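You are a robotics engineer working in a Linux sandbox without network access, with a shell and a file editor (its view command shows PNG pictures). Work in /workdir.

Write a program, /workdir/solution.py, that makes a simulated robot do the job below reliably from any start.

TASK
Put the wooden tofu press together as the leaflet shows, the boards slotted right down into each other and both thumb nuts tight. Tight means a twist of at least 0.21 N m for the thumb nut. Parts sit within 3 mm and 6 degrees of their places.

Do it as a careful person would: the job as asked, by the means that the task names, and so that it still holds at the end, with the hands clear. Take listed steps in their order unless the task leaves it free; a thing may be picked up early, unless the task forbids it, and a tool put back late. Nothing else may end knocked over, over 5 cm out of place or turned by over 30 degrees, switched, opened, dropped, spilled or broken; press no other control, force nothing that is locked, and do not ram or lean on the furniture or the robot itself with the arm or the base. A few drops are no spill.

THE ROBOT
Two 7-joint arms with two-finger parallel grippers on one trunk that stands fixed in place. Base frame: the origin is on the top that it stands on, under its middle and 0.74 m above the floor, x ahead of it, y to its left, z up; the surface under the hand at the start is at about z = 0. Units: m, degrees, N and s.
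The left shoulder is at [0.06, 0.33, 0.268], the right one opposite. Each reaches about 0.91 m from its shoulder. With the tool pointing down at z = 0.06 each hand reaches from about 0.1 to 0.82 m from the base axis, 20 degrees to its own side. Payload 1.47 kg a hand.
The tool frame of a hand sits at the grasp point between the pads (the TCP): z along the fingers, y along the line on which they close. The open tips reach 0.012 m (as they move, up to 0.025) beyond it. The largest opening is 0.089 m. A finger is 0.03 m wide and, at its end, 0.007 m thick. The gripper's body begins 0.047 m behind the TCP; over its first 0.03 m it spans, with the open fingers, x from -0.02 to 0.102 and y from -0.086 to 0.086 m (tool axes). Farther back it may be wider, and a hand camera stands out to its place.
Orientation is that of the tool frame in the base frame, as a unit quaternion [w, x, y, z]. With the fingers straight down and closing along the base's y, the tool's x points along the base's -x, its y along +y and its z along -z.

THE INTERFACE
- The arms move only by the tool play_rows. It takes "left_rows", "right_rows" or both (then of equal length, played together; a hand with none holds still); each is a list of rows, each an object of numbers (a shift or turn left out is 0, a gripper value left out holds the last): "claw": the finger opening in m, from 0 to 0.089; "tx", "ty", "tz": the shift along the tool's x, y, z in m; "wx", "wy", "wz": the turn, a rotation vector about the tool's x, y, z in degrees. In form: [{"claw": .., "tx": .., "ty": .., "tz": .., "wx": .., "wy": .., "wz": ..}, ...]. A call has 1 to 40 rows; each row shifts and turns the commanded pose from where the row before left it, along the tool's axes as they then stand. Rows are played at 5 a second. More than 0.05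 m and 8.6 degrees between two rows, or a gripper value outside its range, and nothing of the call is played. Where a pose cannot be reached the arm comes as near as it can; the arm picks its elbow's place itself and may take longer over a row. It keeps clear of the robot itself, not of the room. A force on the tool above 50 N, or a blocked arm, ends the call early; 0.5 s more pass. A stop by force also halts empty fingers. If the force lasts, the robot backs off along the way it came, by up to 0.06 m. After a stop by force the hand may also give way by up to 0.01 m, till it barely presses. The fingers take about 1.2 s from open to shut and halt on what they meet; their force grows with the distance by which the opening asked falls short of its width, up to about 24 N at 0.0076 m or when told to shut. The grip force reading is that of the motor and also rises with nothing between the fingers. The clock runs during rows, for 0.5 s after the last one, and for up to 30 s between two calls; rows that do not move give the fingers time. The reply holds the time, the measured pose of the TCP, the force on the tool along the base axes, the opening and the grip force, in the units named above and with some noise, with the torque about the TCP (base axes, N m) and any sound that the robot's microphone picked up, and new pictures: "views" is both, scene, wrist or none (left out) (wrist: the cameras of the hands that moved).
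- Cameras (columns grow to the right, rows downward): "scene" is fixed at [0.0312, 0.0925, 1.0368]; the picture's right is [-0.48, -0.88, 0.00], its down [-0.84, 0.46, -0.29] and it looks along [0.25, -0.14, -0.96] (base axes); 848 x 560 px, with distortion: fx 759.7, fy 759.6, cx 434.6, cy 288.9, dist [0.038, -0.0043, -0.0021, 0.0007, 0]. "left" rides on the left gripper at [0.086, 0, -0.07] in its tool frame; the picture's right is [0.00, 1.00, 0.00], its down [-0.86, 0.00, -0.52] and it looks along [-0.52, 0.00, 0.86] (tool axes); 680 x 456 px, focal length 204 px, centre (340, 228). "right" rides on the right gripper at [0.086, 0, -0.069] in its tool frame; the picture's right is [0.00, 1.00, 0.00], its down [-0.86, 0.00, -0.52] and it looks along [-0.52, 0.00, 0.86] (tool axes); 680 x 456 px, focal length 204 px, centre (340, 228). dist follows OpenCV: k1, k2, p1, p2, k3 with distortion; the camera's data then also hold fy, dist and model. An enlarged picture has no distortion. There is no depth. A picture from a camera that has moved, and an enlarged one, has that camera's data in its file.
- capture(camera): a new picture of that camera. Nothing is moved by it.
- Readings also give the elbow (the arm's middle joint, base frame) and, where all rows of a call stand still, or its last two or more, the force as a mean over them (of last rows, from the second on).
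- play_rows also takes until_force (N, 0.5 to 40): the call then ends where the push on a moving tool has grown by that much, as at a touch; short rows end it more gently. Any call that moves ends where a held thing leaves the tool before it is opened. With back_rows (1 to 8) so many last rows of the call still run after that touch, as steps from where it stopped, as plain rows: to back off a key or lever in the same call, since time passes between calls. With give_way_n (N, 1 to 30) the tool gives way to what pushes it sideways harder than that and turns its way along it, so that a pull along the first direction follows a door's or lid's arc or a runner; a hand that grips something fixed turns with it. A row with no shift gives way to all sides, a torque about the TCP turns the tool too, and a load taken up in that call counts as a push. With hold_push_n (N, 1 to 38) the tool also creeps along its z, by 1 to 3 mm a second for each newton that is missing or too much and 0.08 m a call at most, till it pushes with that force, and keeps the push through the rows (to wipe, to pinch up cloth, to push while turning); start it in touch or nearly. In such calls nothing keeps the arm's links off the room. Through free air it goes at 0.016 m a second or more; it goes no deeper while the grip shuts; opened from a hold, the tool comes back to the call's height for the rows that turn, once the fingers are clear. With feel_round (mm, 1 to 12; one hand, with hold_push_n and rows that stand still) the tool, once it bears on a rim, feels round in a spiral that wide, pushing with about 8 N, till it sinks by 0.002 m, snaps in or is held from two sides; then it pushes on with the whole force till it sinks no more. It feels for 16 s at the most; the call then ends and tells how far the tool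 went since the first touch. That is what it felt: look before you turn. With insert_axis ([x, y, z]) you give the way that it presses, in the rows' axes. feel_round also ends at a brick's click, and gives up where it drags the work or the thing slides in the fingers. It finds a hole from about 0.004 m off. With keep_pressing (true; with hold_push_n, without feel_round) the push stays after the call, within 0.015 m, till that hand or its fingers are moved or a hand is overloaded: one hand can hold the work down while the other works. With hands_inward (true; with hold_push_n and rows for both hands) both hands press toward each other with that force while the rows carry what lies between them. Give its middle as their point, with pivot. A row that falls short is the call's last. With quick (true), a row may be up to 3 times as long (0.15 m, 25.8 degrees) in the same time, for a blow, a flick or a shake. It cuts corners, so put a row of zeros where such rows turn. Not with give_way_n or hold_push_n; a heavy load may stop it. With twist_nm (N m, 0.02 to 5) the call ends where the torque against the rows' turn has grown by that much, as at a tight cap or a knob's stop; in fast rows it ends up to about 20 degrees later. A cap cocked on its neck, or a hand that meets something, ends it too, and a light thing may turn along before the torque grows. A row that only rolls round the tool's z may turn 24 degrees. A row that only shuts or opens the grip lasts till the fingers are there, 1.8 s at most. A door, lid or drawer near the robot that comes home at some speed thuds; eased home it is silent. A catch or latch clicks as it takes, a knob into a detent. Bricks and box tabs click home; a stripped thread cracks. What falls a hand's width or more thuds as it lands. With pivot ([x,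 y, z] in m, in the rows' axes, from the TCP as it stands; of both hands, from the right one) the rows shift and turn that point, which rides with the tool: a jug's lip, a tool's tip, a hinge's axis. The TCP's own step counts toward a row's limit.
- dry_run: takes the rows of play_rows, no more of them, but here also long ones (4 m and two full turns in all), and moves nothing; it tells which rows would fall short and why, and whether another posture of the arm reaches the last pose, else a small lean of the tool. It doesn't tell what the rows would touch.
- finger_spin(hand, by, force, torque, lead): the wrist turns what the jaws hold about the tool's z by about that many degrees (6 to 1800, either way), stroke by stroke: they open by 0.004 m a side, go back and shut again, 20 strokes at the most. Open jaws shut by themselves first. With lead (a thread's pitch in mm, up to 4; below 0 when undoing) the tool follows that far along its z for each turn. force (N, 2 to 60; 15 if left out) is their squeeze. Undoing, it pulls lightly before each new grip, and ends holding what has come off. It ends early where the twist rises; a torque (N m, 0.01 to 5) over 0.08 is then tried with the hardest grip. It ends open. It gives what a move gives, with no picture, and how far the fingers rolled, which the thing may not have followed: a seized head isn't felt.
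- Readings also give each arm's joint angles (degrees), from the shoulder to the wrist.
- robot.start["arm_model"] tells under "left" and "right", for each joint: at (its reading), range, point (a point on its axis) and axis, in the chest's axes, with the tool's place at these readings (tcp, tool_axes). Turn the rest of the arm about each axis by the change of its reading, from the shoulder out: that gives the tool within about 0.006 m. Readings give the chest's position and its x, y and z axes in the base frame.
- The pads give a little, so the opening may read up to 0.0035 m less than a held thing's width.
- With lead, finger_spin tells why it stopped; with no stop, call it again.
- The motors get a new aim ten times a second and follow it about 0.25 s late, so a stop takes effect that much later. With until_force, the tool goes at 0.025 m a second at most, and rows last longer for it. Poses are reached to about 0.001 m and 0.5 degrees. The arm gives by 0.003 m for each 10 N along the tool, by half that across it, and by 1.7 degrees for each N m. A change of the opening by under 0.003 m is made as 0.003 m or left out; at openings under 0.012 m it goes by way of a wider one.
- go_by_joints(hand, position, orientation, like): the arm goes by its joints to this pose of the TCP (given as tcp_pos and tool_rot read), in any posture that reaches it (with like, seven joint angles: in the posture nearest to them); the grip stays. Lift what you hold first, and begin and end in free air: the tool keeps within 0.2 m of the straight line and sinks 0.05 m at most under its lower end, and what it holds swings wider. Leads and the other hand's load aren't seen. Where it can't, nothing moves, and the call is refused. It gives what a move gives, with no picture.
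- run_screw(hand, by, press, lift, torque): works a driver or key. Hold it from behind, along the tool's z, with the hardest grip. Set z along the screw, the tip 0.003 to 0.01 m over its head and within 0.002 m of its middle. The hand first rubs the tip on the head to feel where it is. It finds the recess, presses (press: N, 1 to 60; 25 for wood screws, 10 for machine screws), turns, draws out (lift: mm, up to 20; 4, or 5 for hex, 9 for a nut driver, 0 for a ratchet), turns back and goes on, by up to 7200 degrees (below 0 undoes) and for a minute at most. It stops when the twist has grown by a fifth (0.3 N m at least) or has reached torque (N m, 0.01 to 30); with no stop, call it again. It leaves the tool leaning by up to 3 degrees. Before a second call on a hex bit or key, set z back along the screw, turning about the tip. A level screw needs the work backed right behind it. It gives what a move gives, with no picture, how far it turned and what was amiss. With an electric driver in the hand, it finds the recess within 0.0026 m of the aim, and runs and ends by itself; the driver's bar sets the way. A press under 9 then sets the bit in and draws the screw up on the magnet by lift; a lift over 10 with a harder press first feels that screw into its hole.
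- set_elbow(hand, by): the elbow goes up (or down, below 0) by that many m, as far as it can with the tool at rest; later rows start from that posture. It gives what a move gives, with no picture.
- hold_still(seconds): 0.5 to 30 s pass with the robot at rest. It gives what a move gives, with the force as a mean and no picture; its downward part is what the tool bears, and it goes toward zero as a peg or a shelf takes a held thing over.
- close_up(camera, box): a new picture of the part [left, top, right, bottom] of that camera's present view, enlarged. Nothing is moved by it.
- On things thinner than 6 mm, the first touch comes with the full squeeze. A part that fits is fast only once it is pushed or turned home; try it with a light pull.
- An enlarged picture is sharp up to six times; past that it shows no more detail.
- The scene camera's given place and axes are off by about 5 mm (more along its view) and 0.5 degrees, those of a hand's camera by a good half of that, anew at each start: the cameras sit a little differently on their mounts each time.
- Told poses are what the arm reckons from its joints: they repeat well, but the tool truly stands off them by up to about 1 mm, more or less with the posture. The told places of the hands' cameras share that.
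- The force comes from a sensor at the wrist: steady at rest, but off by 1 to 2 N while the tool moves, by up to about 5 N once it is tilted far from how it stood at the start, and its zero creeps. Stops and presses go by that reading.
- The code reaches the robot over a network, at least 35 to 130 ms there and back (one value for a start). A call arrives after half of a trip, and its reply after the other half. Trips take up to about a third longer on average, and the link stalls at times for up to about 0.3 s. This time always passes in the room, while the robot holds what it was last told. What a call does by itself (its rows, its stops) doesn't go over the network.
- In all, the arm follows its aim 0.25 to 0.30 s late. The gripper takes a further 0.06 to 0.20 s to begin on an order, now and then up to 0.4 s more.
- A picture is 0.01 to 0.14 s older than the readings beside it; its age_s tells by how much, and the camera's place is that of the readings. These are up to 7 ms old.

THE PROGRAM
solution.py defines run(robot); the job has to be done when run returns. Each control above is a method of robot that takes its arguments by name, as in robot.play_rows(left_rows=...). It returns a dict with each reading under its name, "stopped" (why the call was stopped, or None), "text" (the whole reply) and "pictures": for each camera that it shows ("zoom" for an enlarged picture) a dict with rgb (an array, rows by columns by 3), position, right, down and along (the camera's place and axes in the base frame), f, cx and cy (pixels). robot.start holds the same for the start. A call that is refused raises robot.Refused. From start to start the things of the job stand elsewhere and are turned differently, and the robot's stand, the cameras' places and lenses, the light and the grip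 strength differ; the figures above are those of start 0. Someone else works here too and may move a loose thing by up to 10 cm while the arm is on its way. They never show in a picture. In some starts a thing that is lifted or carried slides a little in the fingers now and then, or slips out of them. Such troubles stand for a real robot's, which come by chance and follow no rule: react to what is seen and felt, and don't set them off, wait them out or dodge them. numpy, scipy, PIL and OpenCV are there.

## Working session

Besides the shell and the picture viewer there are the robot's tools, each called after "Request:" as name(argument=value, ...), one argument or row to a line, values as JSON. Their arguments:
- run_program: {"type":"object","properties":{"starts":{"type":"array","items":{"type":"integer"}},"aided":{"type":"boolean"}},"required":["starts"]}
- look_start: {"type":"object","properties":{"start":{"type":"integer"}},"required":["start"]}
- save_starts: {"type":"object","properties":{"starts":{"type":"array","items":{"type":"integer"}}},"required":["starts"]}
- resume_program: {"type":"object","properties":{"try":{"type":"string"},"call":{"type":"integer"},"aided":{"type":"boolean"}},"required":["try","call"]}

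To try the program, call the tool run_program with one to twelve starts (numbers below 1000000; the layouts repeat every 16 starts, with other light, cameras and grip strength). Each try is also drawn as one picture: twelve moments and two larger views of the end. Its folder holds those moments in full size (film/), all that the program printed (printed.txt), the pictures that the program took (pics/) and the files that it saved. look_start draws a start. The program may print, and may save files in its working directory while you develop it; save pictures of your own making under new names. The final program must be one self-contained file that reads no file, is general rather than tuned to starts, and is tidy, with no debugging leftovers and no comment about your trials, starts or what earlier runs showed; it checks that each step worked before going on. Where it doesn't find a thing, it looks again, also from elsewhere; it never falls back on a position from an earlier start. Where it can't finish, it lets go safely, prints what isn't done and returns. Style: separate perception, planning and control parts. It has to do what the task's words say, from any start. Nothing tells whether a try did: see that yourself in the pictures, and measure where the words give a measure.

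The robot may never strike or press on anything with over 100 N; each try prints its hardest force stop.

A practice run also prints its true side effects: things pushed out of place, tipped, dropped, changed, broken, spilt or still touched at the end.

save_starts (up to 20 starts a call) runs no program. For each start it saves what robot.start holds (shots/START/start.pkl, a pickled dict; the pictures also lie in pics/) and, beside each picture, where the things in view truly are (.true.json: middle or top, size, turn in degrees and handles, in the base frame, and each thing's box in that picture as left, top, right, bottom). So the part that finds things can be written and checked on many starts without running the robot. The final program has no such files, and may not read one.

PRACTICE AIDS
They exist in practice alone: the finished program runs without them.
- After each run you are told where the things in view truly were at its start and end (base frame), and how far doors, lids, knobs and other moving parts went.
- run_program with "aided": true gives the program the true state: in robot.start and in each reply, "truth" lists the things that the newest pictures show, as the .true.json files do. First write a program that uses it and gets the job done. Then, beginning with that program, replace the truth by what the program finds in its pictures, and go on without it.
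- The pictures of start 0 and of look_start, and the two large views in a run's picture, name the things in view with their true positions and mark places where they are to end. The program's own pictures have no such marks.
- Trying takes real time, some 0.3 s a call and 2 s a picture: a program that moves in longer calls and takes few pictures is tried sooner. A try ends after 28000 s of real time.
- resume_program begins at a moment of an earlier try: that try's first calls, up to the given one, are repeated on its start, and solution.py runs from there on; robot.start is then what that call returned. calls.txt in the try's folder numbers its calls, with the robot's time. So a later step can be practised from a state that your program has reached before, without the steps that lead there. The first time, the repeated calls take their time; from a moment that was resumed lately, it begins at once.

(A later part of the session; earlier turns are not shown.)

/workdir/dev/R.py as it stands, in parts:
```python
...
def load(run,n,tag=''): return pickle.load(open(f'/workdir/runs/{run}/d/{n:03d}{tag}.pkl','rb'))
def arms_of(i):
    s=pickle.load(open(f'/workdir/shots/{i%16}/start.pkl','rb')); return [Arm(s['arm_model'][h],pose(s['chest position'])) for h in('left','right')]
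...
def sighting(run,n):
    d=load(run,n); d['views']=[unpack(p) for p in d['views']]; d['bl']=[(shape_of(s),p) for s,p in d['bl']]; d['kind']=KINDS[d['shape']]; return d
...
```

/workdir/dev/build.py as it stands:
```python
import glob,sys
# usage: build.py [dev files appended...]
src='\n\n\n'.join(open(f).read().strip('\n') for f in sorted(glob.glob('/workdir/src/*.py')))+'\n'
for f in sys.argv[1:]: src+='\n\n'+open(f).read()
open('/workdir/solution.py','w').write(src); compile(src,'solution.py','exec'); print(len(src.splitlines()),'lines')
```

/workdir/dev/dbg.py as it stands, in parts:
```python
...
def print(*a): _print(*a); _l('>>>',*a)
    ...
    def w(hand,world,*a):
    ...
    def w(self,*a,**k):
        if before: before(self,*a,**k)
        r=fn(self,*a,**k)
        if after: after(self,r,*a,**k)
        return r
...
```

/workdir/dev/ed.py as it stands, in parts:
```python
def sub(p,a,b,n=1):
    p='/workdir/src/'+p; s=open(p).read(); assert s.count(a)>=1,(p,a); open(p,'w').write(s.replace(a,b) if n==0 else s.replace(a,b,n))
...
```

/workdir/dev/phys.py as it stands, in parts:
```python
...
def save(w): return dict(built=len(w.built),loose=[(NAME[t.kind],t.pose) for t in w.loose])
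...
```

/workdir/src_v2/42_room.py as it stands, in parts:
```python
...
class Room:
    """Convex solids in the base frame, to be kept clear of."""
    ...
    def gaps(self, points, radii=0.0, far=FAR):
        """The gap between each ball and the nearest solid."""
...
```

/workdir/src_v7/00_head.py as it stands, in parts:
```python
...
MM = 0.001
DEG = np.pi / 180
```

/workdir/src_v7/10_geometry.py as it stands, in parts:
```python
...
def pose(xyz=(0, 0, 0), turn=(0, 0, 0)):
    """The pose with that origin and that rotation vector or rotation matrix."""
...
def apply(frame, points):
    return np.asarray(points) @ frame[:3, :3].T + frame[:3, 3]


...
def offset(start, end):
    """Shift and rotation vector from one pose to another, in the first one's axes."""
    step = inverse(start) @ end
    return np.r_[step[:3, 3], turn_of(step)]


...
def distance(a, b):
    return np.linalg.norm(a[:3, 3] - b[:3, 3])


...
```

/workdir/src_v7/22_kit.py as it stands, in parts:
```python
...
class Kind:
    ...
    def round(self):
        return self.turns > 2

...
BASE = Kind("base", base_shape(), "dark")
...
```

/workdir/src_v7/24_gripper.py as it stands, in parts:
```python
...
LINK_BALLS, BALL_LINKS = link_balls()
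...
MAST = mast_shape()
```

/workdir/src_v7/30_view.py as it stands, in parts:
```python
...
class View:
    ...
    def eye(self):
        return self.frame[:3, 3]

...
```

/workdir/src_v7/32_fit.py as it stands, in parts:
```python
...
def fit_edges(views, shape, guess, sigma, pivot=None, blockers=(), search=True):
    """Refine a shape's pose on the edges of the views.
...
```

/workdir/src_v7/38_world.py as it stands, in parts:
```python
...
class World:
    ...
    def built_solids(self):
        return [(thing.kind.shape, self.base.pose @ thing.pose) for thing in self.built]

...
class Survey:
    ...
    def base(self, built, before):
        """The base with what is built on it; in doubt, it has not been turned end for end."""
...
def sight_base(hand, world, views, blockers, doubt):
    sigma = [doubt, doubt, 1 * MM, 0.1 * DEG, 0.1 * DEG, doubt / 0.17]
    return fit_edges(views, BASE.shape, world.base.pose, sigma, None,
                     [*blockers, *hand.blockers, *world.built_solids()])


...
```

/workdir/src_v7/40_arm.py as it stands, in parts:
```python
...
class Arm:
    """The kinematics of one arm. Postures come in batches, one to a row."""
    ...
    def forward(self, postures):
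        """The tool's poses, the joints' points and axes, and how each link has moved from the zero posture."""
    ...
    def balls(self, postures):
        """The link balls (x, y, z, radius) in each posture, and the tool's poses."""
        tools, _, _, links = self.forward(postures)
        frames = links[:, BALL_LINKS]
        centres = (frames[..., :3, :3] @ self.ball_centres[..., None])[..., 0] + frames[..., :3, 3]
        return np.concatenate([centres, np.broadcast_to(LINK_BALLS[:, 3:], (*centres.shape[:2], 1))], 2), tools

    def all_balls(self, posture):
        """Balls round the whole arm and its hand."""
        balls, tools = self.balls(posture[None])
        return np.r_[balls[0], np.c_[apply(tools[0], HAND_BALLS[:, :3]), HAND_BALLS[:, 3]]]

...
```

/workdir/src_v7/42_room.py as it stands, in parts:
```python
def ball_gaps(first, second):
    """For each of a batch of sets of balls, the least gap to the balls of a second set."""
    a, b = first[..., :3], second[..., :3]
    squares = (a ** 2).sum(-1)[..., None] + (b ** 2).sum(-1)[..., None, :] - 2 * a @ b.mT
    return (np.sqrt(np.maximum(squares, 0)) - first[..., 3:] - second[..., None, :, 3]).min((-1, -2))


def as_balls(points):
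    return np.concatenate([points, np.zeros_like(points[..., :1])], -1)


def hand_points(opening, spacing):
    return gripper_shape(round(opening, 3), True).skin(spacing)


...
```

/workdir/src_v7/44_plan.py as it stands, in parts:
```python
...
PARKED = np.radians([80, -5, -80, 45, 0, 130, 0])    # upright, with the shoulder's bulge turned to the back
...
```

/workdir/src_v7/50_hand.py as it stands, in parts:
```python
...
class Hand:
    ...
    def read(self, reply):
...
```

```bash
cd /workdir; grep -v -E "REFUSED|swing failed|^ \[" runs/048_start132/log.txt | awk '$1>=140 && $1<=240' | cut -c1-170 | head -50; awk '$1>=150 && $1<=225 && $2=="right"' runs/048_start132/track.txt | python3 -c "
import sys,numpy as np
last=None
for l in sys.stdin:
    p=l.split(); q=np.degrees(np.array(p[2:9],float)).round()
    if last is None or np.abs(q-last).max()>2: print(p[0],q)
    last=q
"; sed -n 155,164p runs/048_start132/calls.txt; python3 mont.py runs/048_start129/d/199_base.jpg runs/048_start133/d/196_base.jpg 2>&1 | tail -1; cat mont.py
```

```text
 141  232.9   see#57 base s0.85 w0.80 n300 [0.12 0.19 0.2  0.01 0.04 0.05] 
 141  232.9   see#58 seated s0.97 w0.97 n427 [ 0.42 -0.03  0.24 -0.38 -0.19 -0.34] 
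 142  236.2 == TAKE short board right cost 5.1 [ 203.25 -438.93   10.01] tilt 0 grasp [-55.5   0. ]
 151  284.9   see#59 loose s0.90 w0.85 n90 [ 2.33 -3.11 -0.28  0.    0.    0.03] 
 154  290.4   see#60 loose s0.98 w0.98 n105 [-0.16 -0.67  0.15 -0.99  0.3   0.03] 
 156  292.7   gripped 8.0 28.0 [-0.19  0.    0.46  0.   -0.39  0.  ]
 159  296.9   see#61 held0.5 s0.81 w0.51 n87 [ 0.19  0.28 -0.11  0.    0.04  0.19] 
 159  296.9   see#62 held6.0 s0.78 w0.53 n85 [ 1.63  0.26 -1.24 -0.04 -0.16  0.17] 
 159  296.9 -- FIT short board
 167  310.4 >>> Setback: the right arm finds no free way.
 171  310.4 >>> While parking: the right arm finds no free way.
 175  310.4 >>> While parking: the right arm finds no free way.
 179  310.4 >>> While parking: the right arm finds no free way.
 183  310.4 >>> While parking: the right arm finds no free way.
 197  310.4 SURVEY#63 True [('base', 265.0, -60.0, 78), ('short b', 188.0, -399.0, 21), ('plunger', 131.0, 215.0, 47), ('press b', 378.0, -84.0, 90), ('buffer', 419.0, -1
 197  310.4 -- FIT short board
 201  310.4 >>> Setback: the right arm finds no free way.
 205  310.4 >>> While parking: the right arm finds no free way.
 209  310.4 >>> While parking: the right arm finds no free way.
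 226  336.1 SURVEY#64 True [('base', 264.0, -60.0, 78), ('short b', 188.0, -399.0, 21), ('plunger', 130.0, 216.0, 47), ('press b', 377.0, -83.0, 90), ('buffer', 125.0, -2
 227  352.0 -- FIT short board
 231  357.5   see#65 base s0.86 w0.78 n419 [-1.66 -3.7  -0.22  0.01  0.06 -0.14] 
 234  362.3   see#66 held0.5 s0.83 w0.81 n175 [-0.2   0.06  0.    0.2  -0.03 -0.  ] 
 234  362.3   see#67 held6.0 s0.90 w0.90 n178 [-1.37 -0.02  1.21  0.09 -2.04 -0.01] 
 234  362.3   see#68 base s0.87 w0.81 n654 [-0.    0.05  0.34  0.03  0.11  0.02] 
 238  369.8   lined 54 [ 0.16 -0.32  0.1  -0.26 -0.22 -0.11]
 240  369.8   see#69 held0.5 s0.85 w0.81 n182 [-0.19  0.09  0.18  0.18 -0.07 -0.  ] 
 240  369.8   see#70 held6.0 s0.97 w0.96 n190 [-0.58 -0.01  0.94  0.1  -1.24  0.06] 
 240  369.8   see#71 base s0.85 w0.78 n592 [ 0.11 -0.02  0.09  0.    0.09 -0.  ] 
150 [ 107.   71. -130.  169.   47.   79.   94.]
152 [ 107.   63. -116.  173.   60.   66.   93.]
153 [ 105.   59. -112.  173.   65.   62.   91.]
157 [ 107.   63. -116.  173.   61.   66.   92.]
158 [ 102.   71. -144.  156.   34.   91.   95.]
160 [  98.   59. -145.  112.   42.  119.  110.]
161 [  85.   47. -127.  115.   41.  118.   51.]
162 [  74.   33. -110.  119.   39.  116.   -7.]
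163 [ 62.  16. -92. 122.  35. 113. -64.]
211 [ 67.   5. -70.  83.  17. 121. -31.]
212 [ 73.  -4. -52.  45.   1. 130.  -1.]
155 291.8 s play_rows
156 292.7 s play_rows
157 294.3 s play_rows
158 296.9 s play_rows
159 297.0 s close_up
160 304.4 s go_by_joints
161 306.4 s go_by_joints
162 308.4 s go_by_joints
163 310.4 s go_by_joints
164 314.5 s capture
ValueError: invalid literal for int() with base 10: 'runs/048_start133/d/196_base.jpg'
import sys, cv2, numpy as np
def mont(files, out, cols=2, w=None):
    ims=[cv2.imread(f) if isinstance(f,str) else f for f in files]
    if w: ims=[cv2.resize(i,(w,int(i.shape[0]*w/i.shape[1])),interpolation=cv2.INTER_AREA) for i in ims]
    H=max(i.shape[0] for i in ims); W=max(i.shape[1] for i in ims)
    rows=(len(ims)+cols-1)//cols
    o=np.zeros((H*rows,W*cols,3),np.uint8)
    for k,i in enumerate(ims):
        o[k//cols*H:k//cols*H+i.shape[0],k%cols*W:k%cols*W+i.shape[1]]=i
    cv2.imwrite(out,o)
if __name__=='__main__':
    mont(sys.argv[4:],sys.argv[1],int(sys.argv[2]),int(sys.argv[3]) or None)
```

```bash
cd /workdir; python3 mont.py pics/a.png 1 1100 runs/048_start129/d/199_base.jpg runs/048_start133/d/196_base.jpg; cat src/40_arm.py; awk '$1>=205 && $1<=212' runs/048_start132/log.txt | cut -c1-170; grep -h -A1 "REFUSED" runs/04[5-8]*/log.txt | grep "swing failed" | awk '{$1="";$2="";print}' | sort | uniq -c | cut -c1-170
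```

```text
# =============================================================================
# Planning
# =============================================================================


class Arm:
    """The kinematics of one arm. Postures come in batches, one to a row."""

    TURN_WEIGHT = 0.3    # metres that count as much as a radian
    ELBOW_SEEDS = [(0, -0.3), *itertools.product((-1.7, -1.2, -0.7, -0.3, 0.3, 0.7, 1.2, 1.7), (-0.7, 0.4))]

    def __init__(self, model, chest):
        self.low, self.high = np.radians(model["range"]).T
        self.points = apply(chest, model["point"])
        self.axes = unit(model["axis"]) @ chest[:3, :3].T
        self.tool = chest @ pose(model["tcp"], squared_up(np.transpose(model["tool_axes"])))
        self.tool, self.points, self.axes, _ = (part[0] for part in self.forward(-np.radians([model["at"]])))
        self.shoulder = self.points[0]
        self.side = np.sign(self.shoulder[1])
        self.stalls = []    # postures that the robot did not get to, or would not go on from
        self.ball_centres = self.shoulder + LINK_BALLS[:, :3] * (1, -self.side, 1)

    def forward(self, postures):
        """The tool's poses, the joints' points and axes, and how each link has moved from the zero posture."""
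        count = len(postures)
        turns = Rotation.from_rotvec((postures[..., None] * self.axes).reshape(-1, 3))
        turns = turns.as_matrix().reshape(count, 7, 3, 3)
        links = np.tile(np.eye(4), (count, 8, 1, 1))
        points, axes = np.empty((2, count, 7, 3))
        for joint, (point, axis) in enumerate(zip(self.points, self.axes)):
            before, after = links[:, joint], links[:, joint + 1]
            points[:, joint] = before[:, :3, :3] @ point + before[:, :3, 3]
            axes[:, joint] = before[:, :3, :3] @ axis
            after[:, :3, :3] = before[:, :3, :3] @ turns[:, joint]
            after[:, :3, 3] = points[:, joint] - after[:, :3, :3] @ point
        return links[:, 7] @ self.tool, points, axes, links

    def toward(self, postures, goal, damping):
        """The smallest joint moves that take the tool to the goal, and how far off it is now."""
        tools, points, axes, _ = self.forward(postures)
        slopes = np.concatenate([np.cross(axes, tools[:, None, :3, 3] - points), axes * self.TURN_WEIGHT], 2)
        turns = Rotation.from_matrix(goal[:3, :3] @ tools[:, :3, :3].mT).as_rotvec()
        errors = np.c_[goal[:3, 3] - tools[:, :3, 3], self.TURN_WEIGHT * turns]
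        moves = (slopes @ np.linalg.solve(slopes.mT @ slopes + damping * np.eye(6), errors[..., None]))[..., 0]
        return moves / np.maximum(1, np.abs(moves).max(1, keepdims=True) / 0.4), np.linalg.norm(errors, axis=1)

    def solve(self, goal):
        """A variety of postures that put the tool at the goal."""
        way = goal[:3, 3] - 0.2 * goal[:3, 2] - self.shoulder
        bearing = np.arctan2(way[1], way[0]) * self.axes[0, 2]
        postures = np.array([(wrapped(bearing + swing), pitch, -swing, 2.0, 0.0, 1.2, roll)
                             for swing, pitch in self.ELBOW_SEEDS for roll in (-2.2, 0, 2.2)])
        for _ in range(30):
            moves, errors = self.toward(postures, goal, 3e-4)
            postures = np.clip(postures + moves, self.low + 0.1, self.high - 0.1)
        postures = postures[errors < MM]
        return postures[np.unique(np.rint(postures / 0.25), axis=0, return_index=True)[1]]

    def follow(self, postures, goals):
        """The postures that the arm takes as its tool is led through the goals, and which keep up."""
        track, keeps_up = [], np.ones(len(postures), bool)
        for goal in goals:
            for _ in range(4):
                moves, errors = self.toward(postures, goal, 1e-5)
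                postures = postures + moves
            keeps_up &= errors < MM
            track.append(postures)
        return np.stack(track, 1), keeps_up

    def slack(self, postures):
        """How far the joint nearest to its end is from it."""
        return np.minimum(postures - self.low, self.high - postures).min(-1)

    def balls(self, postures):
        """The link balls (x, y, z, radius) in each posture, and the tool's poses."""
        tools, _, _, links = self.forward(postures)
        frames = links[:, BALL_LINKS]
        centres = (frames[..., :3, :3] @ self.ball_centres[..., None])[..., 0] + frames[..., :3, 3]
        return np.concatenate([centres, np.broadcast_to(LINK_BALLS[:, 3:], (*centres.shape[:2], 1))], 2), tools

    def all_balls(self, posture):
        """Balls round the whole arm and its hand."""
        balls, tools = self.balls(posture[None])
        return np.r_[balls[0], np.c_[apply(tools[0], HAND_BALLS[:, :3]), HAND_BALLS[:, 3]]]

    def apart(self, first, second):
        """How far any part of the arm is from itself in two postures."""
        return np.linalg.norm(self.all_balls(first) - self.all_balls(second), axis=1).max()
 205  310.4   REFUSED go_by_joints it found no way there; nothing moved
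 205  310.4   swing failed right [ 62.  16. -92. 122.  35. 113. -64.] [[ 80.  -5. -80.  45.   0. 130.   0.]]
 205  310.4 >>> While parking: the right arm finds no free way.
 206  310.4   REFUSED go_by_joints it found no way there; nothing moved
 206  310.4   swing failed right [ 62.  16. -92. 122.  35. 113. -64.] [[ 80.  -5. -80.  45.   0. 130.   0.]]
 207  310.4   REFUSED go_by_joints it found no way there; nothing moved
 207  310.4   swing failed right [ 62.  16. -92. 122.  35. 113. -64.] [[ 80.  -5. -80.  45.   0. 130.   0.]]
 208  310.4   REFUSED go_by_joints it found no way there; nothing moved
 208  310.4   swing failed right [ 62.  16. -92. 122.  35. 113. -64.] [[ 80.  -5. -80.  45.   0. 130.   0.]]
 209  310.4   REFUSED go_by_joints it found no way there; nothing moved
 209  310.4   swing failed right [ 62.  16. -92. 122.  35. 113. -64.] [[ 80.  -5. -80.  45.   0. 130.   0.]]
 209  310.4 >>> While parking: the right arm finds no free way.
      3   swing failed right [ 29. 39. 84. 107. -42. 83. -119.] [[ 28. 54. 92. 103. -54. 84. -168.]]
      1   swing failed right [ 29. 39. 84. 107. -42. 83. -119.] [[ 29. 1. 65. 117. -9. 84. 30.]
      3   swing failed right [ 62. 16. -92. 122. 35. 113. -64.] [[ 58. -16. -50. 126. 11. 100. -122.]
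      4   swing failed right [ 62. 16. -92. 122. 35. 113. -64.] [[ 66. -21. -48. 129. 12. 103. -64.]
     24   swing failed right [ 62. 16. -92. 122. 35. 113. -64.] [[ 80. -5. -80. 45. 0. 130. 0.]]
      1   swing failed right [ 62. 16. -92. 122. 35. 113. -64.] [[ 95. 61. -145. 112. 43. 122. 107.]
      2   swing failed right [ 90. 26. -106. 124. 21. 96. -120.] [[ 70. -18. -51. 114. 2. 109. -125.]
      1   swing failed right [ 90. 26. -106. 124. 21. 96. -120.] [[ 84. -7. -81. 123. 14. 83. -113.]
      4   swing failed right [ 91. 4. -46. 76. 3. 96. 31.] [[111. 11. -18. 108. 4. 62. 63.]]
      1   swing failed right [ 94. 63. -132. 125. 30. 110. -128.] [[ 93. 64. -132. 125. 31. 112. -131.]
```

View /workdir/pics/a.png

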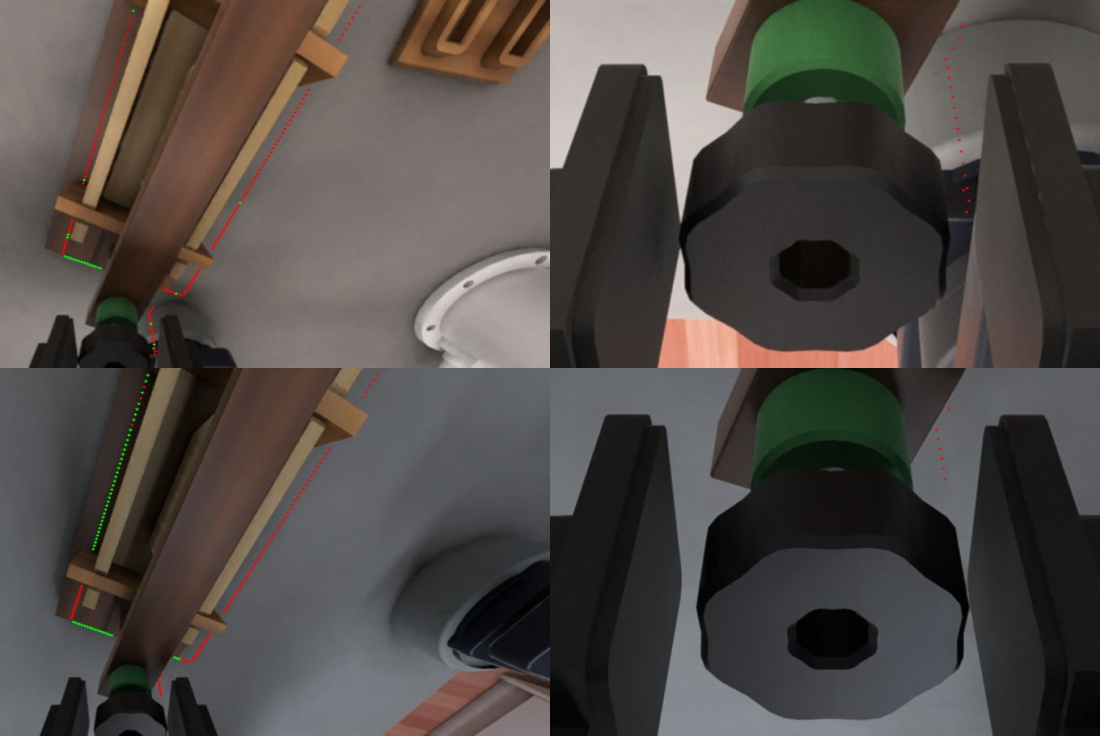

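```bash
cd /workdir; cat dev/R.py | head -60; sed -n 195,237p src/38_world.py; grep -n "search=False\|search" src/*.py | grep -v "32_fit"; cat src/24_gripper.py | sed -n 60,104p
```

```text
exec(open('/workdir/dev/S.py').read())
KINDS={'tofu press base':BASE,'drain plate':PLATE,'long side board':LONG_BOARD,'short end board':SHORT_BOARD,'wooden plunger':PLUNGER,'press bar':BAR,'rubber buffer':BUFFER,'thumb nut':NUT,'leaflet':LEAFLET,'lr':RACKS[LONG_BOARD],'sr':RACKS[SHORT_BOARD]}
def unpack(p):
    v=View(dict(p,rgb=cv2.imdecode(p['png'],1)),p['frame']); v.covered=cv2.imdecode(p['covered'],0); return v
def shape_of(n): return MAST if n=='mast' else KINDS[n].shape if isinstance(n,str) else gripper_shape(n or 0.0)
def load(run,n,tag=''): return pickle.load(open(f'/workdir/runs/{run}/d/{n:03d}{tag}.pkl','rb'))
def arms_of(i):
    s=pickle.load(open(f'/workdir/shots/{i%16}/start.pkl','rb')); return [Arm(s['arm_model'][h],pose(s['chest position'])) for h in('left','right')]
def survey_of(run,n):
    d=load(run,n,'_survey'); w=World.unseen([.3,-.3])
    if d['base']: w.base=Thing(BASE,d['base'][0][1])
    w.built=[Thing(KINDS[k],p) for k,p in d['built']]
    w.loose=[Thing(KINDS[k],p) for k,p in d.get('loose',[])]; w.standing=[Thing(KINDS[k],p) for k,p in d.get('standing',[])]
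    return d,w,Survey([unpack(p) for p in d['wide']],sharp_of(d)),[KINDS[k] for k in d['wanted']]
def sighting(run,n):
    d=load(run,n); d['views']=[unpack(p) for p in d['views']]; d['bl']=[(shape_of(s),p) for s,p in d['bl']]; d['kind']=KINDS[d['shape']]; return d
def err(d,place,name=None):
    name=name or d['shape']; c=apply(place,(0,0,np.ptp(KINDS[name].corners[:,2])/2))
    return min([(c-t['centre'])@place[:3,:3]/MM for t in d['truth'] if t['name']==name],key=np.linalg.norm).round(1)
def sharp_of(d):
    if len(d['sharp'])==2: return [unpack(p) for p in d['sharp']]
    out=[]
    for ps in (d['sharp'][:4],d['sharp'][4:]):
        ps=[dict(p,rgb=cv2.imdecode(p['png'],1),covered=cv2.imdecode(p['covered'],0)) for p in ps]
        v=View(stitch(ps),ps[0]['frame']); v.covered=stitch(ps,'covered')['covered']; out.append(v)
    return out
    pivot = flat(x, y, np.arctan2(place[1, 2], place[0, 2]), z)
    return fit_part(views, kind, place, [doubt, doubt, MM, *turns], pivot, blockers)


def sight_loose(hand, world, thing, doubt):
    """A close look at a part that should rest near its known place; it lies otherwise if that fits clearly better."""
    kind, place, blockers = thing.kind, thing.pose, [hand.blocker] + world.seen_solids(thing)
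    unsure = kind.round and not thing.examined    # from afar, it looks much the same however it lies
    views = [hand.look_at(apply(place, kind.corners), 2 * doubt + (12 * MM if unsure else 4 * MM))]
    fit = fit_resting(views, kind, place, doubt, blockers)
    if unsure and fit.quality < 0.8:
        foot = apply(place, kind.corners)[:, 2].min()
        spot = flat(*apply(place, kind.middle)[:2], yaw_of(place), foot if foot > 5 * MM else 0.0)
        fits = [fit_resting(views, kind, spot @ rest, doubt, blockers) for rest in kind.rests]
        fit = max(fit, *fits, key=lambda option: option.quality + 0.08 * (option is fit))
    if fit.quality < 0.85:
        place = fit.pose if kind.round else place
        sigma = doubt / np.array([1, 1, 1.5, 0.07, 0.07, 0.12])
        tipped = fit_edges(views, kind.shape, place, sigma, pose(apply(place, kind.middle)), blockers)
        if apply(tipped.pose, kind.corners)[:, 2].min() > -2 * MM and tipped.quality > fit.quality + 0.12:
            fit = tipped
    return replace(fit, pose=kind.plainest(fit.pose))


def sight_held(hand, world, views, held, doubt):
    """Where the hand's part is, near a pose in the tool's frame; it can slide between the pads, hardly across them."""
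    kind = hand.load.kind
    sigma = [max(doubt, 1.5 * MM), 0.4 * MM, doubt, 0.3 * DEG, doubt / (0.03 if kind.round else 0.08),
             10 * DEG * (kind is NUT) if kind.round else 0.3 * DEG]
    pinch = hand.tool @ pose((0, 0, tip_reach(hand.load.width) - 0.01))
    return fit_edges(views, kind.shape, hand.tool @ held, sigma, pinch, [hand.blocker] + world.seen_solids())


def sight_base(hand, world, views, blockers, doubt):
    sigma = [doubt, doubt, 1 * MM, 0.1 * DEG, 0.1 * DEG, doubt / 0.17]
    return fit_edges(views, BASE.shape, world.base.pose, sigma, None,
                     [*blockers, *hand.blockers, *world.built_solids()])


def sight_seated(hand, world, views, kind, place):
    """How a part that has been let go sits near its place."""
    sigma = [1.2 * MM, 1.2 * MM, 2.5 * MM, 1 * DEG, 1 * DEG, 1 * DEG]
    return fit_part(views, kind, place, sigma, None, [hand.blocker] + world.seen_solids())
src/36_stray.py:121:    searches = (stray_places(kind, clues, site, random) for site in stray_sites(kind, clues, hints))
src/36_stray.py:122:    for places in itertools.chain([guesses], itertools.islice(searches, 3)):
        (4, (52, 0, 293, 50), (52, -55, 293, 52)),
        (4, (25, -70, 335, 40), (-25, -60, 390, 48)),
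        (4, (-25, -25, 385, 46), (-25, 0, 385, 48)),
        (5, (-25, 0, 420, 43), (-25, 0, 490, 43)),
        (5, (-25, -15, 520, 42), (-25, -62, 580, 38)),
        (5, (-25, -64, 610, 38), (-25, -62, 638, 39)),
        (6, (-25, -30, 635, 42), (-25, 8, 635, 42)),
        (6, (-52, 0, 655, 43), (-101, 0, 635, 43)),
        (6, (-101, 0, 660, 42), (-101, 0, 720, 42)),
    ]
    balls, links = [], []
    for link, start, end in tubes:
        count = int(np.ceil(np.linalg.norm(np.subtract(end, start)) / 30)) + 1
        balls += list(np.linspace(start, end, count) * MM)
        links += [link] * count
    return np.array(balls), np.array(links)


LINK_BALLS, BALL_LINKS = link_balls()
HAND_BALLS = np.array([(0, 0, -110, 75), (0, -40, -40, 60), (0, 40, -40, 60), (80, 0, -90, 45)]) * MM
# The space round an arm's foot that the robot keeps its hands out of, from the point under the shoulder.
FOOT_BALLS = np.array([(16, 0, z, 63.5) for z in range(0, 76, 15)] + [(0, 0, z, 72) for z in range(110, 291, 20)]) * MM


def mast_shape():
    """The robot's camera mast, which stands at the origin and leans back."""
    shape = Shape()
    shape.drum(0, 0, 0.053, 0, 0.06)
    shape.drum(0, 0, 0.042, 0.06, 0.09)
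    shape.block((-0.11, -0.028, 0.09), (0.075, 0.028, 0.115))
    shape.block((-0.022, -0.02, 0), (0.022, 0.02, 1.0), pose((0, 0, 0.1), (0, -15 * DEG, 0)))
    return shape


def walls_shape(left, right):
    """The space round the work place in which walls may stand."""
    shape = Shape()
    shape.block((-1, left, -1), (1.5, left + 1, 2))
    shape.block((-1, right - 1, -1), (1.5, right, 2))
    shape.block((0.66, -2, -1), (1.5, 2, 2))
    shape.block((-1.5, -2, -1), (-0.35, 2, 2))
    return shape


MAST = mast_shape()
```

```bash
cd /workdir; cat > /tmp/t1.py <<'E'
exec(open('/workdir/dev/R.py').read())
import glob,re
np.set_printoptions(precision=1,suppress=True,linewidth=200)
n=0
for run in sorted(glob.glob('/workdir/runs/04[78]_*')):
    run=run.split('/')[-1]
    for l in open(f'/workdir/runs/{run}/log.txt'):
        m=re.search(r'see#(\d+) base s([\d.]+) w([\d.]+)',l)
        if not m: continue
        d=load(run,int(m[1]))
        if d['args'][0][0]<0.004 and float(m[2])>.7: continue
        d=sighting(run,int(m[1])); sig=d['args'][0]
        a=fit_edges(d['views'],BASE.shape,d['guess'],sig,None,d['bl']); b=fit_edges(d['views'],BASE.shape,d['guess'],sig,None,d['bl'],False)
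        n+=1
        if distance(a.pose,b.pose)>1.5*MM and (b.quality>a.quality-.15): print(run,m[1],'doubt %.0f'%(sig[0]/MM),'search s%.2f w%.2f n%d'%(a.support,a.weakest,a.count),offset(d['guess'],a.pose)[:2]/MM,'local s%.2f w%.2f n%d'%(b.support,b.weakest,b.count),offset(d['guess'],b.pose)[:2]/MM)
print(n)
E
OMP_NUM_THREADS=1 python3 /tmp/t1.py
cat > /tmp/t2.py <<'E'
exec(open('/workdir/dev/R.py').read())
np.set_printoptions(precision=0,suppress=True,linewidth=200)
for lay,q in [(4,[62,16,-92,122,35,113,-64]),(4,[74,33,-110,119,39,116,-7]),(8,[29,39,84,107,-42,83,-119]),(8,[90,26,-106,124,21,96,-120]),(8,[91,4,-46,76,3,96,31]),(8,[111,11,-18,108,4,62,63]),(8,[94,63,-132,125,30,110,-128])]:
    L,R=arms_of(lay); q=np.radians(q); b,t=R.balls(q[None]); b=b[0]; t=t[0]; o=L.all_balls(PARKED)
    hand=as_balls(apply(t,hand_points(0.008,0.018)))
    print(np.degrees(q),'tcp',t[:3,3]/MM,'z',(t[:3,2]*100),'x',(t[:3,0]*100),'elbow',R.forward(q[None])[1][0,3]/MM,'other %.0f'%(ball_gaps(b,o)/MM),'hand-own %.0f'%(ball_gaps(hand,b[BALL_LINKS<=3])/MM),'mast %.0f'%(Room([(MAST,np.eye(4))]).gaps(b[:,:3],b[:,3],far=.3).min()/MM))
E
python3 /tmp/t2.py; cat src/42_room.py; grep -B3 -A3 -h "91. *4. -46" runs/04[5-8]*/log.txt | cut -c1-160 | head -20
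```

```text
047_start120 6 doubt 6 search s0.88 w0.72 n552 [ 2.3 -1.5] local s0.80 w0.58 n454 [-0.7 -1.5]
047_start121 198 doubt 5 search s0.98 w0.97 n95 [-0.3  1.3] local s0.89 w0.87 n92 [ 0.2 -0.2]
048_start129 199 doubt 5 search s0.14 w0.06 n26 [-1.  12.6] local s1.00 w1.00 n88 [ 0.2 -0.2]
048_start129 206 doubt 5 search s0.12 w0.03 n22 [-0.8 11.9] local s1.00 w1.00 n86 [ 0.2 -0. ]
048_start129 213 doubt 5 search s0.13 w0.05 n24 [-1.  11.9] local s1.00 w1.00 n82 [0.  0.2]
048_start129 220 doubt 5 search s0.13 w0.06 n24 [-1.  12.7] local s0.98 w0.97 n81 [ 0.4 -0.1]
048_start129 227 doubt 5 search s0.10 w0.03 n18 [-1.  11.9] local s1.00 w1.00 n83 [0.  0.1]
048_start129 234 doubt 5 search s0.13 w0.07 n24 [-1.1 12.3] local s1.00 w1.00 n82 [-0. -0.]
048_start130 204 doubt 5 search s0.28 w0.19 n39 [0.2 9.7] local s0.95 w0.93 n86 [0.2 0.2]
048_start131 205 doubt 5 search s0.24 w0.20 n43 [-0.6 12.7] local s0.89 w0.85 n80 [ 0.6 -0.3]
048_start132 173 doubt 6 search s0.70 w0.66 n104 [-1.1 -1.3] local s0.88 w0.86 n173 [-1.1  0.9]
048_start132 183 doubt 5 search s0.36 w0.31 n56 [-0.  12.9] local s0.92 w0.89 n79 [-0.1  1. ]
048_start133 196 doubt 5 search s0.35 w0.32 n55 [ 0.3 14.3] local s0.99 w0.98 n83 [0.4 0.5]
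048_start133 206 doubt 5 search s0.38 w0.35 n57 [-0.  13.5] local s0.99 w0.98 n86 [-0.  0.]
215
[ 62.  16. -92. 122.  35. 113. -64.] tcp [ 349. -329.  242.] z [-44.  70. -57.] x [ 88.  45. -12.] elbow [ 144. -285.  550.] other 474 hand-own 211 mast 180
[  74.   33. -110.  119.   39.  116.   -7.] tcp [ 367. -340.  268.] z [-35.  55. -76.] x [ 64. -45. -62.] elbow [ 147. -205.  524.] other 408 hand-own 226 mast 135
[  29.   39.   84.  107.  -42.   83. -119.] tcp [ 26. 147. 193.] z [ 12. -13. -99.] x [-43. -90.   7.] elbow [ 200. -193.  493.] other 60 hand-own 257 mast 60
[  90.   26. -106.  124.   21.   96. -120.] tcp [ 363. -349.  213.] z [-48.  15. -86.] x [ 1. 99. 16.] elbow [ 111. -214.  538.] other 409 hand-own 220 mast 120
[ 91.   4. -46.  76.   3.  96.  31.] tcp [387.  30. 462.] z [   6.    7. -100.] x [97. 25.  8.] elbow [  97. -272.  558.] other 205 hand-own 300 mast 180
[111.  11. -18. 108.   4.  62.  63.] tcp [ 21. 186. 204.] z [  -0.   -1. -100.] x [88. 48. -1.] elbow [  37. -226.  546.] other 48 hand-own 336 mast 49
[  94.   63. -132.  125.   30.  110. -128.] tcp [ 326. -354.  318.] z [-24.  -5. -97.] x [ 21.  97. -10.] elbow [ 82. -83. 433.] other 308 hand-own 189 mast 54
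def ball_gaps(first, second):
    """For each of a batch of sets of balls, the least gap to the balls of a second set."""
    a, b = first[..., :3], second[..., :3]
    squares = (a ** 2).sum(-1)[..., None] + (b ** 2).sum(-1)[..., None, :] - 2 * a @ b.mT
    return (np.sqrt(np.maximum(squares, 0)) - first[..., 3:] - second[..., None, :, 3]).min((-1, -2))


def as_balls(points):
    return np.concatenate([points, np.zeros_like(points[..., :1])], -1)


def hand_points(opening, spacing):
    return gripper_shape(round(opening, 3), True).skin(spacing)


def shortfall(have, wanted):
    """A cost that rises from zero to one as a margin shrinks to nothing."""
    return np.clip(1 - have / wanted, 0, None) ** 2
 567  996.7 SURVEY#190 True [('base', 104.0, 161.0, 163), ('leaflet', 589.0, 115.0, -93), ('long ra', 342.0, -63.0, 172), ('short r', 392.0, -197.0, 150)]
 567  996.7 -- FIT thumb nut
 569 1011.0   REFUSED go_by_joints it found no way there; nothing moved
 569 1011.0   swing failed right [ 91.   4. -46.  76.   3.  96.  31.] [[111.  11. -18. 108.   4.  62.  63.]]
 570 1011.0   REFUSED go_by_joints it found no way there; nothing moved
 570 1011.0   swing failed right [ 91.   4. -46.  76.   3.  96.  31.] [[111.  11. -18. 108.   4.  62.  63.]]
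 571 1011.0   REFUSED go_by_joints it found no way there; nothing moved
 571 1011.0   swing failed right [ 91.   4. -46.  76.   3.  96.  31.] [[111.  11. -18. 108.   4.  62.  63.]]
 572 1011.0   REFUSED go_by_joints it found no way there; nothing moved
 572 1011.0   swing failed right [ 91.   4. -46.  76.   3.  96.  31.] [[111.  11. -18. 108.   4.  62.  63.]]
 572 1011.0 >>> Setback: the right arm finds no free way.
 589 1016.5 SURVEY#191 True [('base', 104.0, 160.0, 163), ('leaflet', 588.0, 113.0, -93), ('long ra', 341.0, -64.0, 173), ('short r', 392.0, -198.0, 150)]
 590 1028.0 -- FIT thumb nut
```

```bash
cd /workdir; python3 - <<'E'
exec(open('/workdir/dev/ed.py').read())
sub('38_world.py',"""def sight_base(hand, world, views, blockers, doubt):
    sigma = [doubt, doubt, 1 * MM, 0.1 * DEG, 0.1 * DEG, doubt / 0.17]
    return fit_edges(views, BASE.shape, world.base.pose, sigma, None,
                     [*blockers, *hand.blockers, *world.built_solids()])
""","""def sight_base(hand, world, views, blockers, doubt):
    \"\"\"Where the base stands; little of it may show, so a wide search can mistake the boards' edges for its own.\"\"\"
    sigma = [doubt, doubt, 1 * MM, 0.1 * DEG, 0.1 * DEG, doubt / 0.17]
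    blockers = [*blockers, *hand.blockers, *world.built_solids()]
    fits = [fit_edges(views, BASE.shape, world.base.pose, sigma, None, blockers, search) for search in (True, False)]
    return max(fits, key=lambda fit: fit.quality)
""")
E
cat > solution.py <<'E'
import numpy as np
from scipy.spatial.transform import Rotation as Ro
from PIL import Image
def run(robot):
    s=robot.start
    print({k:s[k] for k in s if 'joint' in k or 'tcp' in k or 'rot' in k or 'force' in k})
    for cam in ('scene','left','right'):
        Image.fromarray(np.clip(robot.capture(camera=cam)['pictures'][cam]['rgb'],0,255).astype(np.uint8)).save('x_%s.png'%cam)
    def attempt(tag):
        r=robot.hold_still(seconds=0.5)
        p=list(r['right_tcp_pos']); p[2]+=0.01
        try:
            r=robot.go_by_joints(hand='right',position=p,orientation=list(r['right_tool_rot']),like=list(r['right_joint angles'])); print(tag,'OK',r['right_joint angles']); return True
        except robot.Refused as e: print(tag,'REFUSED',e,r['right_joint angles'])
    try:
        p=list(s['right_tcp_pos']); p[2]+=0.01
        r=robot.go_by_joints(hand='right',position=p,orientation=list(s['right_tool_rot']),like=list(s['right_joint angles'])); print('at once OK')
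    except robot.Refused as e: print('at once REFUSED',e)
    if attempt('rest'): return
    r=robot.hold_still(seconds=10)
    if attempt('long rest'): return
    for d in ((0,0,.02),(0,.02,0),(-.02,0,0)):
        w,*x=r['right_tool_rot']; t=Ro.from_quat([*x,w]).inv().apply(d)
        r=robot.play_rows(right_rows=[dict(tx=t[0],ty=t[1],tz=t[2]),{}])
        if attempt(d): return
E
```

```text
(no output)
```

Request:
resume_program(
  try="048_start132",
  call=163,
)

```text
start 132: the program ran to its end; ended at 314 s after 6 calls; force stops 0; side effects: tp short1 is still touched; picture: runs/049_start132/film.png
truly, at the start (base frame, m): tofu press base middle [0.268, -0.062, 0.067], turned -102.0 degrees; drain plate middle [0.373, 0.162, 0.006], turned -34.0 degrees; long side board middle [0.378, -0.263, 0.04], turned -178.0 degrees; short end board middle [0.191, -0.402, 0.035], turned -159.0 degrees; long side board middle [0.379, -0.305, 0.04], turned -178.0 degrees; short end board middle [0.206, -0.441, 0.035], turned -159.0 degrees; wooden plunger middle [0.135, 0.213, 0.029], turned 47.0 degrees; press bar middle [0.38, -0.085, 0.007], turned -90.0 degrees; rubber buffer middle [0.422, -0.129, 0.008], turned 113.0 degrees; rubber buffer middle [0.129, -0.031, 0.008], turned 61.0 degrees; thumb nut middle [0.191, -0.275, 0.009], turned 71.0 degrees; thumb nut middle [0.314, -0.378, 0.009], turned 78.0 degrees; leaflet middle [0.554, -0.014, 0.133], turned -91.0 degrees; short board rack middle [0.199, -0.421, 0.01], turned -69.0 degrees; iron pot prong middle [0.345, 0.325, 0.044], turned -180.0 degrees; iron pot prong middle [0.345, 0.365, 0.044], turned -180.0 degrees
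truly, at the end (base frame, m): tofu press base middle [0.268, -0.062, 0.067], turned -102.0 degrees; drain plate middle [0.268, -0.062, 0.029], turned -102.0 degrees; long side board middle [0.234, -0.055, 0.043], turned -102.0 degrees; short end board middle [0.191, -0.402, 0.035], turned -159.0 degrees; long side board middle [0.301, -0.069, 0.043], turned -102.0 degrees; short end board middle [0.392, -0.289, 0.241], turned 27.0 degrees; wooden plunger middle [0.135, 0.213, 0.029], turned 47.0 degrees; press bar middle [0.38, -0.085, 0.007], turned -90.0 degrees; rubber buffer middle [0.422, -0.129, 0.008], turned 113.0 degrees; rubber buffer middle [0.129, -0.031, 0.008], turned 61.0 degrees; thumb nut middle [0.191, -0.275, 0.009], turned 71.0 degrees; thumb nut middle [0.314, -0.378, 0.009], turned 78.0 degrees; long board rack middle [0.379, -0.284, 0.01], turned -88.0 degrees; short board rack middle [0.199, -0.421, 0.01], turned -69.0 degrees; leaflet middle [0.554, -0.014, 0.133], turned -91.0 degrees
{'left_tcp_pos': [0.3918, 0.3603, 0.6231], 'left_tool_rot': [0.042, 0.998, 0.002, 0.051], 'left_force': [0.3, 0.3, 0.2], 'left_gripper_force': 0.0, 'left_joint angles': [75.2, -0.7, -84.3, 44.3, 6.5, 130.6, -4.4], 'right_tcp_pos': [0.3518, -0.3287, 0.2406], 'right_tool_rot': [-0.434, 0.869, 0.177, -0.159], 'right_force': [-0.2, -0.6, -0.1], 'right_gripper_force': 28.7, 'right_joint angles': [61.7, 16.3, -91.7, 122.0, 35.4, 112.6, -64.0]}
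at once OK
rest OK [66.6, 14.5, -96.7, 120.4, 34.6, 114.5, -61.5]
```

```bash
cd /workdir; cat > dev/x_refuse.py <<'E'
def run(robot):
    np.set_printoptions(precision=0,suppress=True,linewidth=200)
    s=robot.start
    arm=Arm(s['arm_model']['right'],pose(s['chest position'])) if 'arm_model' in s else None
    q0=np.array(s['right_joint angles'])
    def go(q,tag):
        tool=arm.forward(np.radians(q)[None])[0][0]; *xyz,w=Rotation.from_matrix(tool[:3,:3]).as_quat().tolist()
        try:
            r=robot.go_by_joints(hand='right',position=tool[:3,3].tolist(),orientation=[w,*xyz],like=list(map(float,q))); print(tag,np.array(q),'OK',np.array(r['right_joint angles']),r['time_s']); return True
        except robot.Refused as e: print(tag,np.array(q),tool[:3,3]/MM,'REFUSED',e)
    goals=[(q0+np.degrees(PARKED))/2,np.array([58,-16,-50,126,11,100,-122.]),np.array([66,-21,-48,129,12,103,-64.]),np.array([73,31,-110,119,38,116,-7.])]
    for share in (1,.75,.5,.3,.15):
        for g in goals:
            if go(q0+share*(g-q0),share): return
E
python3 dev/build.py dev/x_refuse.py
```

```text
2772 lines
```

Request:
resume_program(
  try="048_start132",
  call=163,
)

```text
start 132: the program ran to its end; ended at 313 s after 4 calls; force stops 0; side effects: tp short1 is still touched; picture: runs/050_start132/film.png
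truly, at the start (base frame, m): tofu press base middle [0.268, -0.062, 0.067], turned -102.0 degrees; drain plate middle [0.373, 0.162, 0.006], turned -34.0 degrees; long side board middle [0.378, -0.263, 0.04], turned -178.0 degrees; short end board middle [0.191, -0.402, 0.035], turned -159.0 degrees; long side board middle [0.379, -0.305, 0.04], turned -178.0 degrees; short end board middle [0.206, -0.441, 0.035], turned -159.0 degrees; wooden plunger middle [0.135, 0.213, 0.029], turned 47.0 degrees; press bar middle [0.38, -0.085, 0.007], turned -90.0 degrees; rubber buffer middle [0.422, -0.129, 0.008], turned 113.0 degrees; rubber buffer middle [0.129, -0.031, 0.008], turned 61.0 degrees; thumb nut middle [0.191, -0.275, 0.009], turned 71.0 degrees; thumb nut middle [0.314, -0.378, 0.009], turned 78.0 degrees; leaflet middle [0.554, -0.014, 0.133], turned -91.0 degrees; short board rack middle [0.199, -0.421, 0.01], turned -69.0 degrees; iron pot prong middle [0.345, 0.325, 0.044], turned -180.0 degrees; iron pot prong middle [0.345, 0.365, 0.044], turned -180.0 degrees
truly, at the end (base frame, m): tofu press base middle [0.268, -0.062, 0.067], turned -102.0 degrees; drain plate middle [0.268, -0.062, 0.029], turned -102.0 degrees; long side board middle [0.234, -0.055, 0.043], turned -102.0 degrees; short end board middle [0.191, -0.402, 0.035], turned -159.0 degrees; long side board middle [0.301, -0.069, 0.043], turned -102.0 degrees; short end board middle [0.391, -0.362, 0.219], turned -35.0 degrees; wooden plunger middle [0.135, 0.213, 0.029], turned 47.0 degrees; press bar middle [0.38, -0.085, 0.007], turned -90.0 degrees; rubber buffer middle [0.422, -0.129, 0.008], turned 113.0 degrees; rubber buffer middle [0.129, -0.031, 0.008], turned 61.0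 degrees; thumb nut middle [0.191, -0.275, 0.009], turned 71.0 degrees; thumb nut middle [0.314, -0.378, 0.009], turned 78.0 degrees; long board rack middle [0.379, -0.284, 0.01], turned -88.0 degrees; short board rack middle [0.199, -0.421, 0.01], turned -69.0 degrees; leaflet middle [0.554, -0.014, 0.133], turned -91.0 degrees
1 [ 71.   6. -86.  84.  18. 121. -32.] [ 421. -332.  422.] REFUSED it found no way there; nothing moved
1 [  58.  -16.  -50.  126.   11.  100. -122.] [ 310. -237.  258.] REFUSED it found no way there; nothing moved
1 [ 66. -21. -48. 129.  12. 103. -64.] [ 261. -199.  271.] REFUSED it found no way there; nothing moved
1 [  73.   31. -110.  119.   38.  116.   -7.] OK [  73.   31. -110.  119.   38.  116.   -8.] 312.6
```

```bash
cd /workdir; python3 - <<'E'
s=open('dev/x_refuse.py').read()
s=s.replace(",np.array([73,31,-110,119,38,116,-7.])]","]")
s=s.replace("            if go(q0+share*(g-q0),share): return","""            if go(q0+share*(g-q0),share):
                if not go(q0,'back'): return""")
s=s.replace("(1,.75,.5,.3,.15)","(.75,.5,.3,.15)")
open('dev/x_refuse.py','w').write(s)
E
python3 dev/build.py dev/x_refuse.py; cp runs/049_start132/x_scene.png pics/a.png
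```

```text
2773 lines
```

Request:
resume_program(
  try="048_start132",
  call=163,
)

```text
start 132: the program ran to its end; ended at 331 s after 21 calls; force stops 0; side effects: tp short1 is still touched; picture: runs/051_start132/film.png
truly, at the start (base frame, m): tofu press base middle [0.268, -0.062, 0.067], turned -102.0 degrees; drain plate middle [0.373, 0.162, 0.006], turned -34.0 degrees; long side board middle [0.378, -0.263, 0.04], turned -178.0 degrees; short end board middle [0.191, -0.402, 0.035], turned -159.0 degrees; long side board middle [0.379, -0.305, 0.04], turned -178.0 degrees; short end board middle [0.206, -0.441, 0.035], turned -159.0 degrees; wooden plunger middle [0.135, 0.213, 0.029], turned 47.0 degrees; press bar middle [0.38, -0.085, 0.007], turned -90.0 degrees; rubber buffer middle [0.422, -0.129, 0.008], turned 113.0 degrees; rubber buffer middle [0.129, -0.031, 0.008], turned 61.0 degrees; thumb nut middle [0.191, -0.275, 0.009], turned 71.0 degrees; thumb nut middle [0.314, -0.378, 0.009], turned 78.0 degrees; leaflet middle [0.554, -0.014, 0.133], turned -91.0 degrees; short board rack middle [0.199, -0.421, 0.01], turned -69.0 degrees; iron pot prong middle [0.345, 0.325, 0.044], turned -180.0 degrees; iron pot prong middle [0.345, 0.365, 0.044], turned -180.0 degrees
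truly, at the end (base frame, m): tofu press base middle [0.268, -0.062, 0.067], turned -102.0 degrees; drain plate middle [0.268, -0.062, 0.029], turned -102.0 degrees; long side board middle [0.234, -0.055, 0.043], turned -102.0 degrees; short end board middle [0.191, -0.402, 0.035], turned -159.0 degrees; long side board middle [0.301, -0.069, 0.043], turned -102.0 degrees; short end board middle [0.393, -0.29, 0.222], turned 26.0 degrees; wooden plunger middle [0.135, 0.213, 0.029], turned 47.0 degrees; press bar middle [0.38, -0.085, 0.007], turned -90.0 degrees; rubber buffer middle [0.422, -0.129, 0.008], turned 113.0 degrees; rubber buffer middle [0.129, -0.031, 0.008], turned 61.0 degrees; thumb nut middle [0.191, -0.275, 0.009], turned 71.0 degrees; thumb nut middle [0.314, -0.378, 0.009], turned 78.0 degrees; long board rack middle [0.379, -0.284, 0.01], turned -88.0 degrees; short board rack middle [0.199, -0.421, 0.01], turned -69.0 degrees; leaflet middle [0.554, -0.014, 0.133], turned -91.0 degrees
0.75 [ 69.   8. -87.  93.  22. 119. -40.] OK [ 68.   5. -85.  94.  20. 118. -38.] 311.7
back [ 62.  16. -92. 122.  35. 113. -64.] OK [ 63.  14. -92. 122.  34. 111. -62.] 313.1
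0.75 [  59.   -8.  -60.  125.   17.  103. -108.] [ 316. -256.  243.] REFUSED it found no way there; nothing moved
0.75 [ 65. -12. -59. 127.  18. 105. -64.] [ 283. -221.  254.] REFUSED it found no way there; nothing moved
0.5 [ 66.  11. -89. 103.  27. 117. -48.] OK [ 66.   8. -87. 103.  25. 116. -46.] 314.5
back [ 62.  16. -92. 122.  35. 113. -64.] OK [ 62.  14. -91. 122.  34. 111. -62.] 315.7
0.5 [ 60.   0. -71. 124.  23. 106. -93.] [ 325. -278.  234.] REFUSED it found no way there; nothing moved
0.5 [ 64.  -2. -70. 126.  24. 108. -64.] OK [ 66.  -2. -72. 126.  24. 108. -64.] 317.1
back [ 62.  16. -92. 122.  35. 113. -64.] OK [ 62.  14. -91. 122.  34. 111. -62.] 318.5
0.3 [ 64.  13. -90. 110.  30. 115. -54.] OK [ 65.  12. -90. 110.  30. 115. -54.] 319.5
back [ 62.  16. -92. 122.  35. 113. -64.] OK [ 62.  14. -91. 122.  34. 111. -62.] 320.6
0.3 [ 61.   7. -79. 123.  28. 109. -81.] OK [ 58.   5. -77. 124.  28. 108. -80.] 321.8
back [ 62.  16. -92. 122.  35. 113. -64.] OK [ 63.  14. -92. 122.  34. 111. -62.] 323.0
0.3 [ 63.   5. -79. 124.  28. 110. -64.] OK [ 60.   3. -75. 124.  28. 109. -62.] 324.1
back [ 62.  16. -92. 122.  35. 113. -64.] OK [ 62.  14. -91. 122.  34. 111. -62.] 325.3
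0.15 [ 63.  15. -91. 116.  33. 114. -59.] OK [ 64.  12. -91. 117.  32. 113. -58.] 326.2
back [ 62.  16. -92. 122.  35. 113. -64.] OK [ 62.  14. -92. 122.  34. 111. -62.] 327.2
0.15 [ 61.  11. -85. 123.  32. 111. -73.] OK [ 59.   8. -82. 123.  30. 109. -70.] 328.2
back [ 62.  16. -92. 122.  35. 113. -64.] OK [ 61.  14. -90. 122.  34. 111. -62.] 329.2
0.15 [ 62.  11. -85. 123.  32. 111. -64.] OK [ 62.  10. -84. 123.  32. 111. -63.] 330.2
back [ 62.  16. -92. 122.  35. 113. -64.] OK [ 62.  14. -92. 122.  34. 111. -62.] 331.1
```

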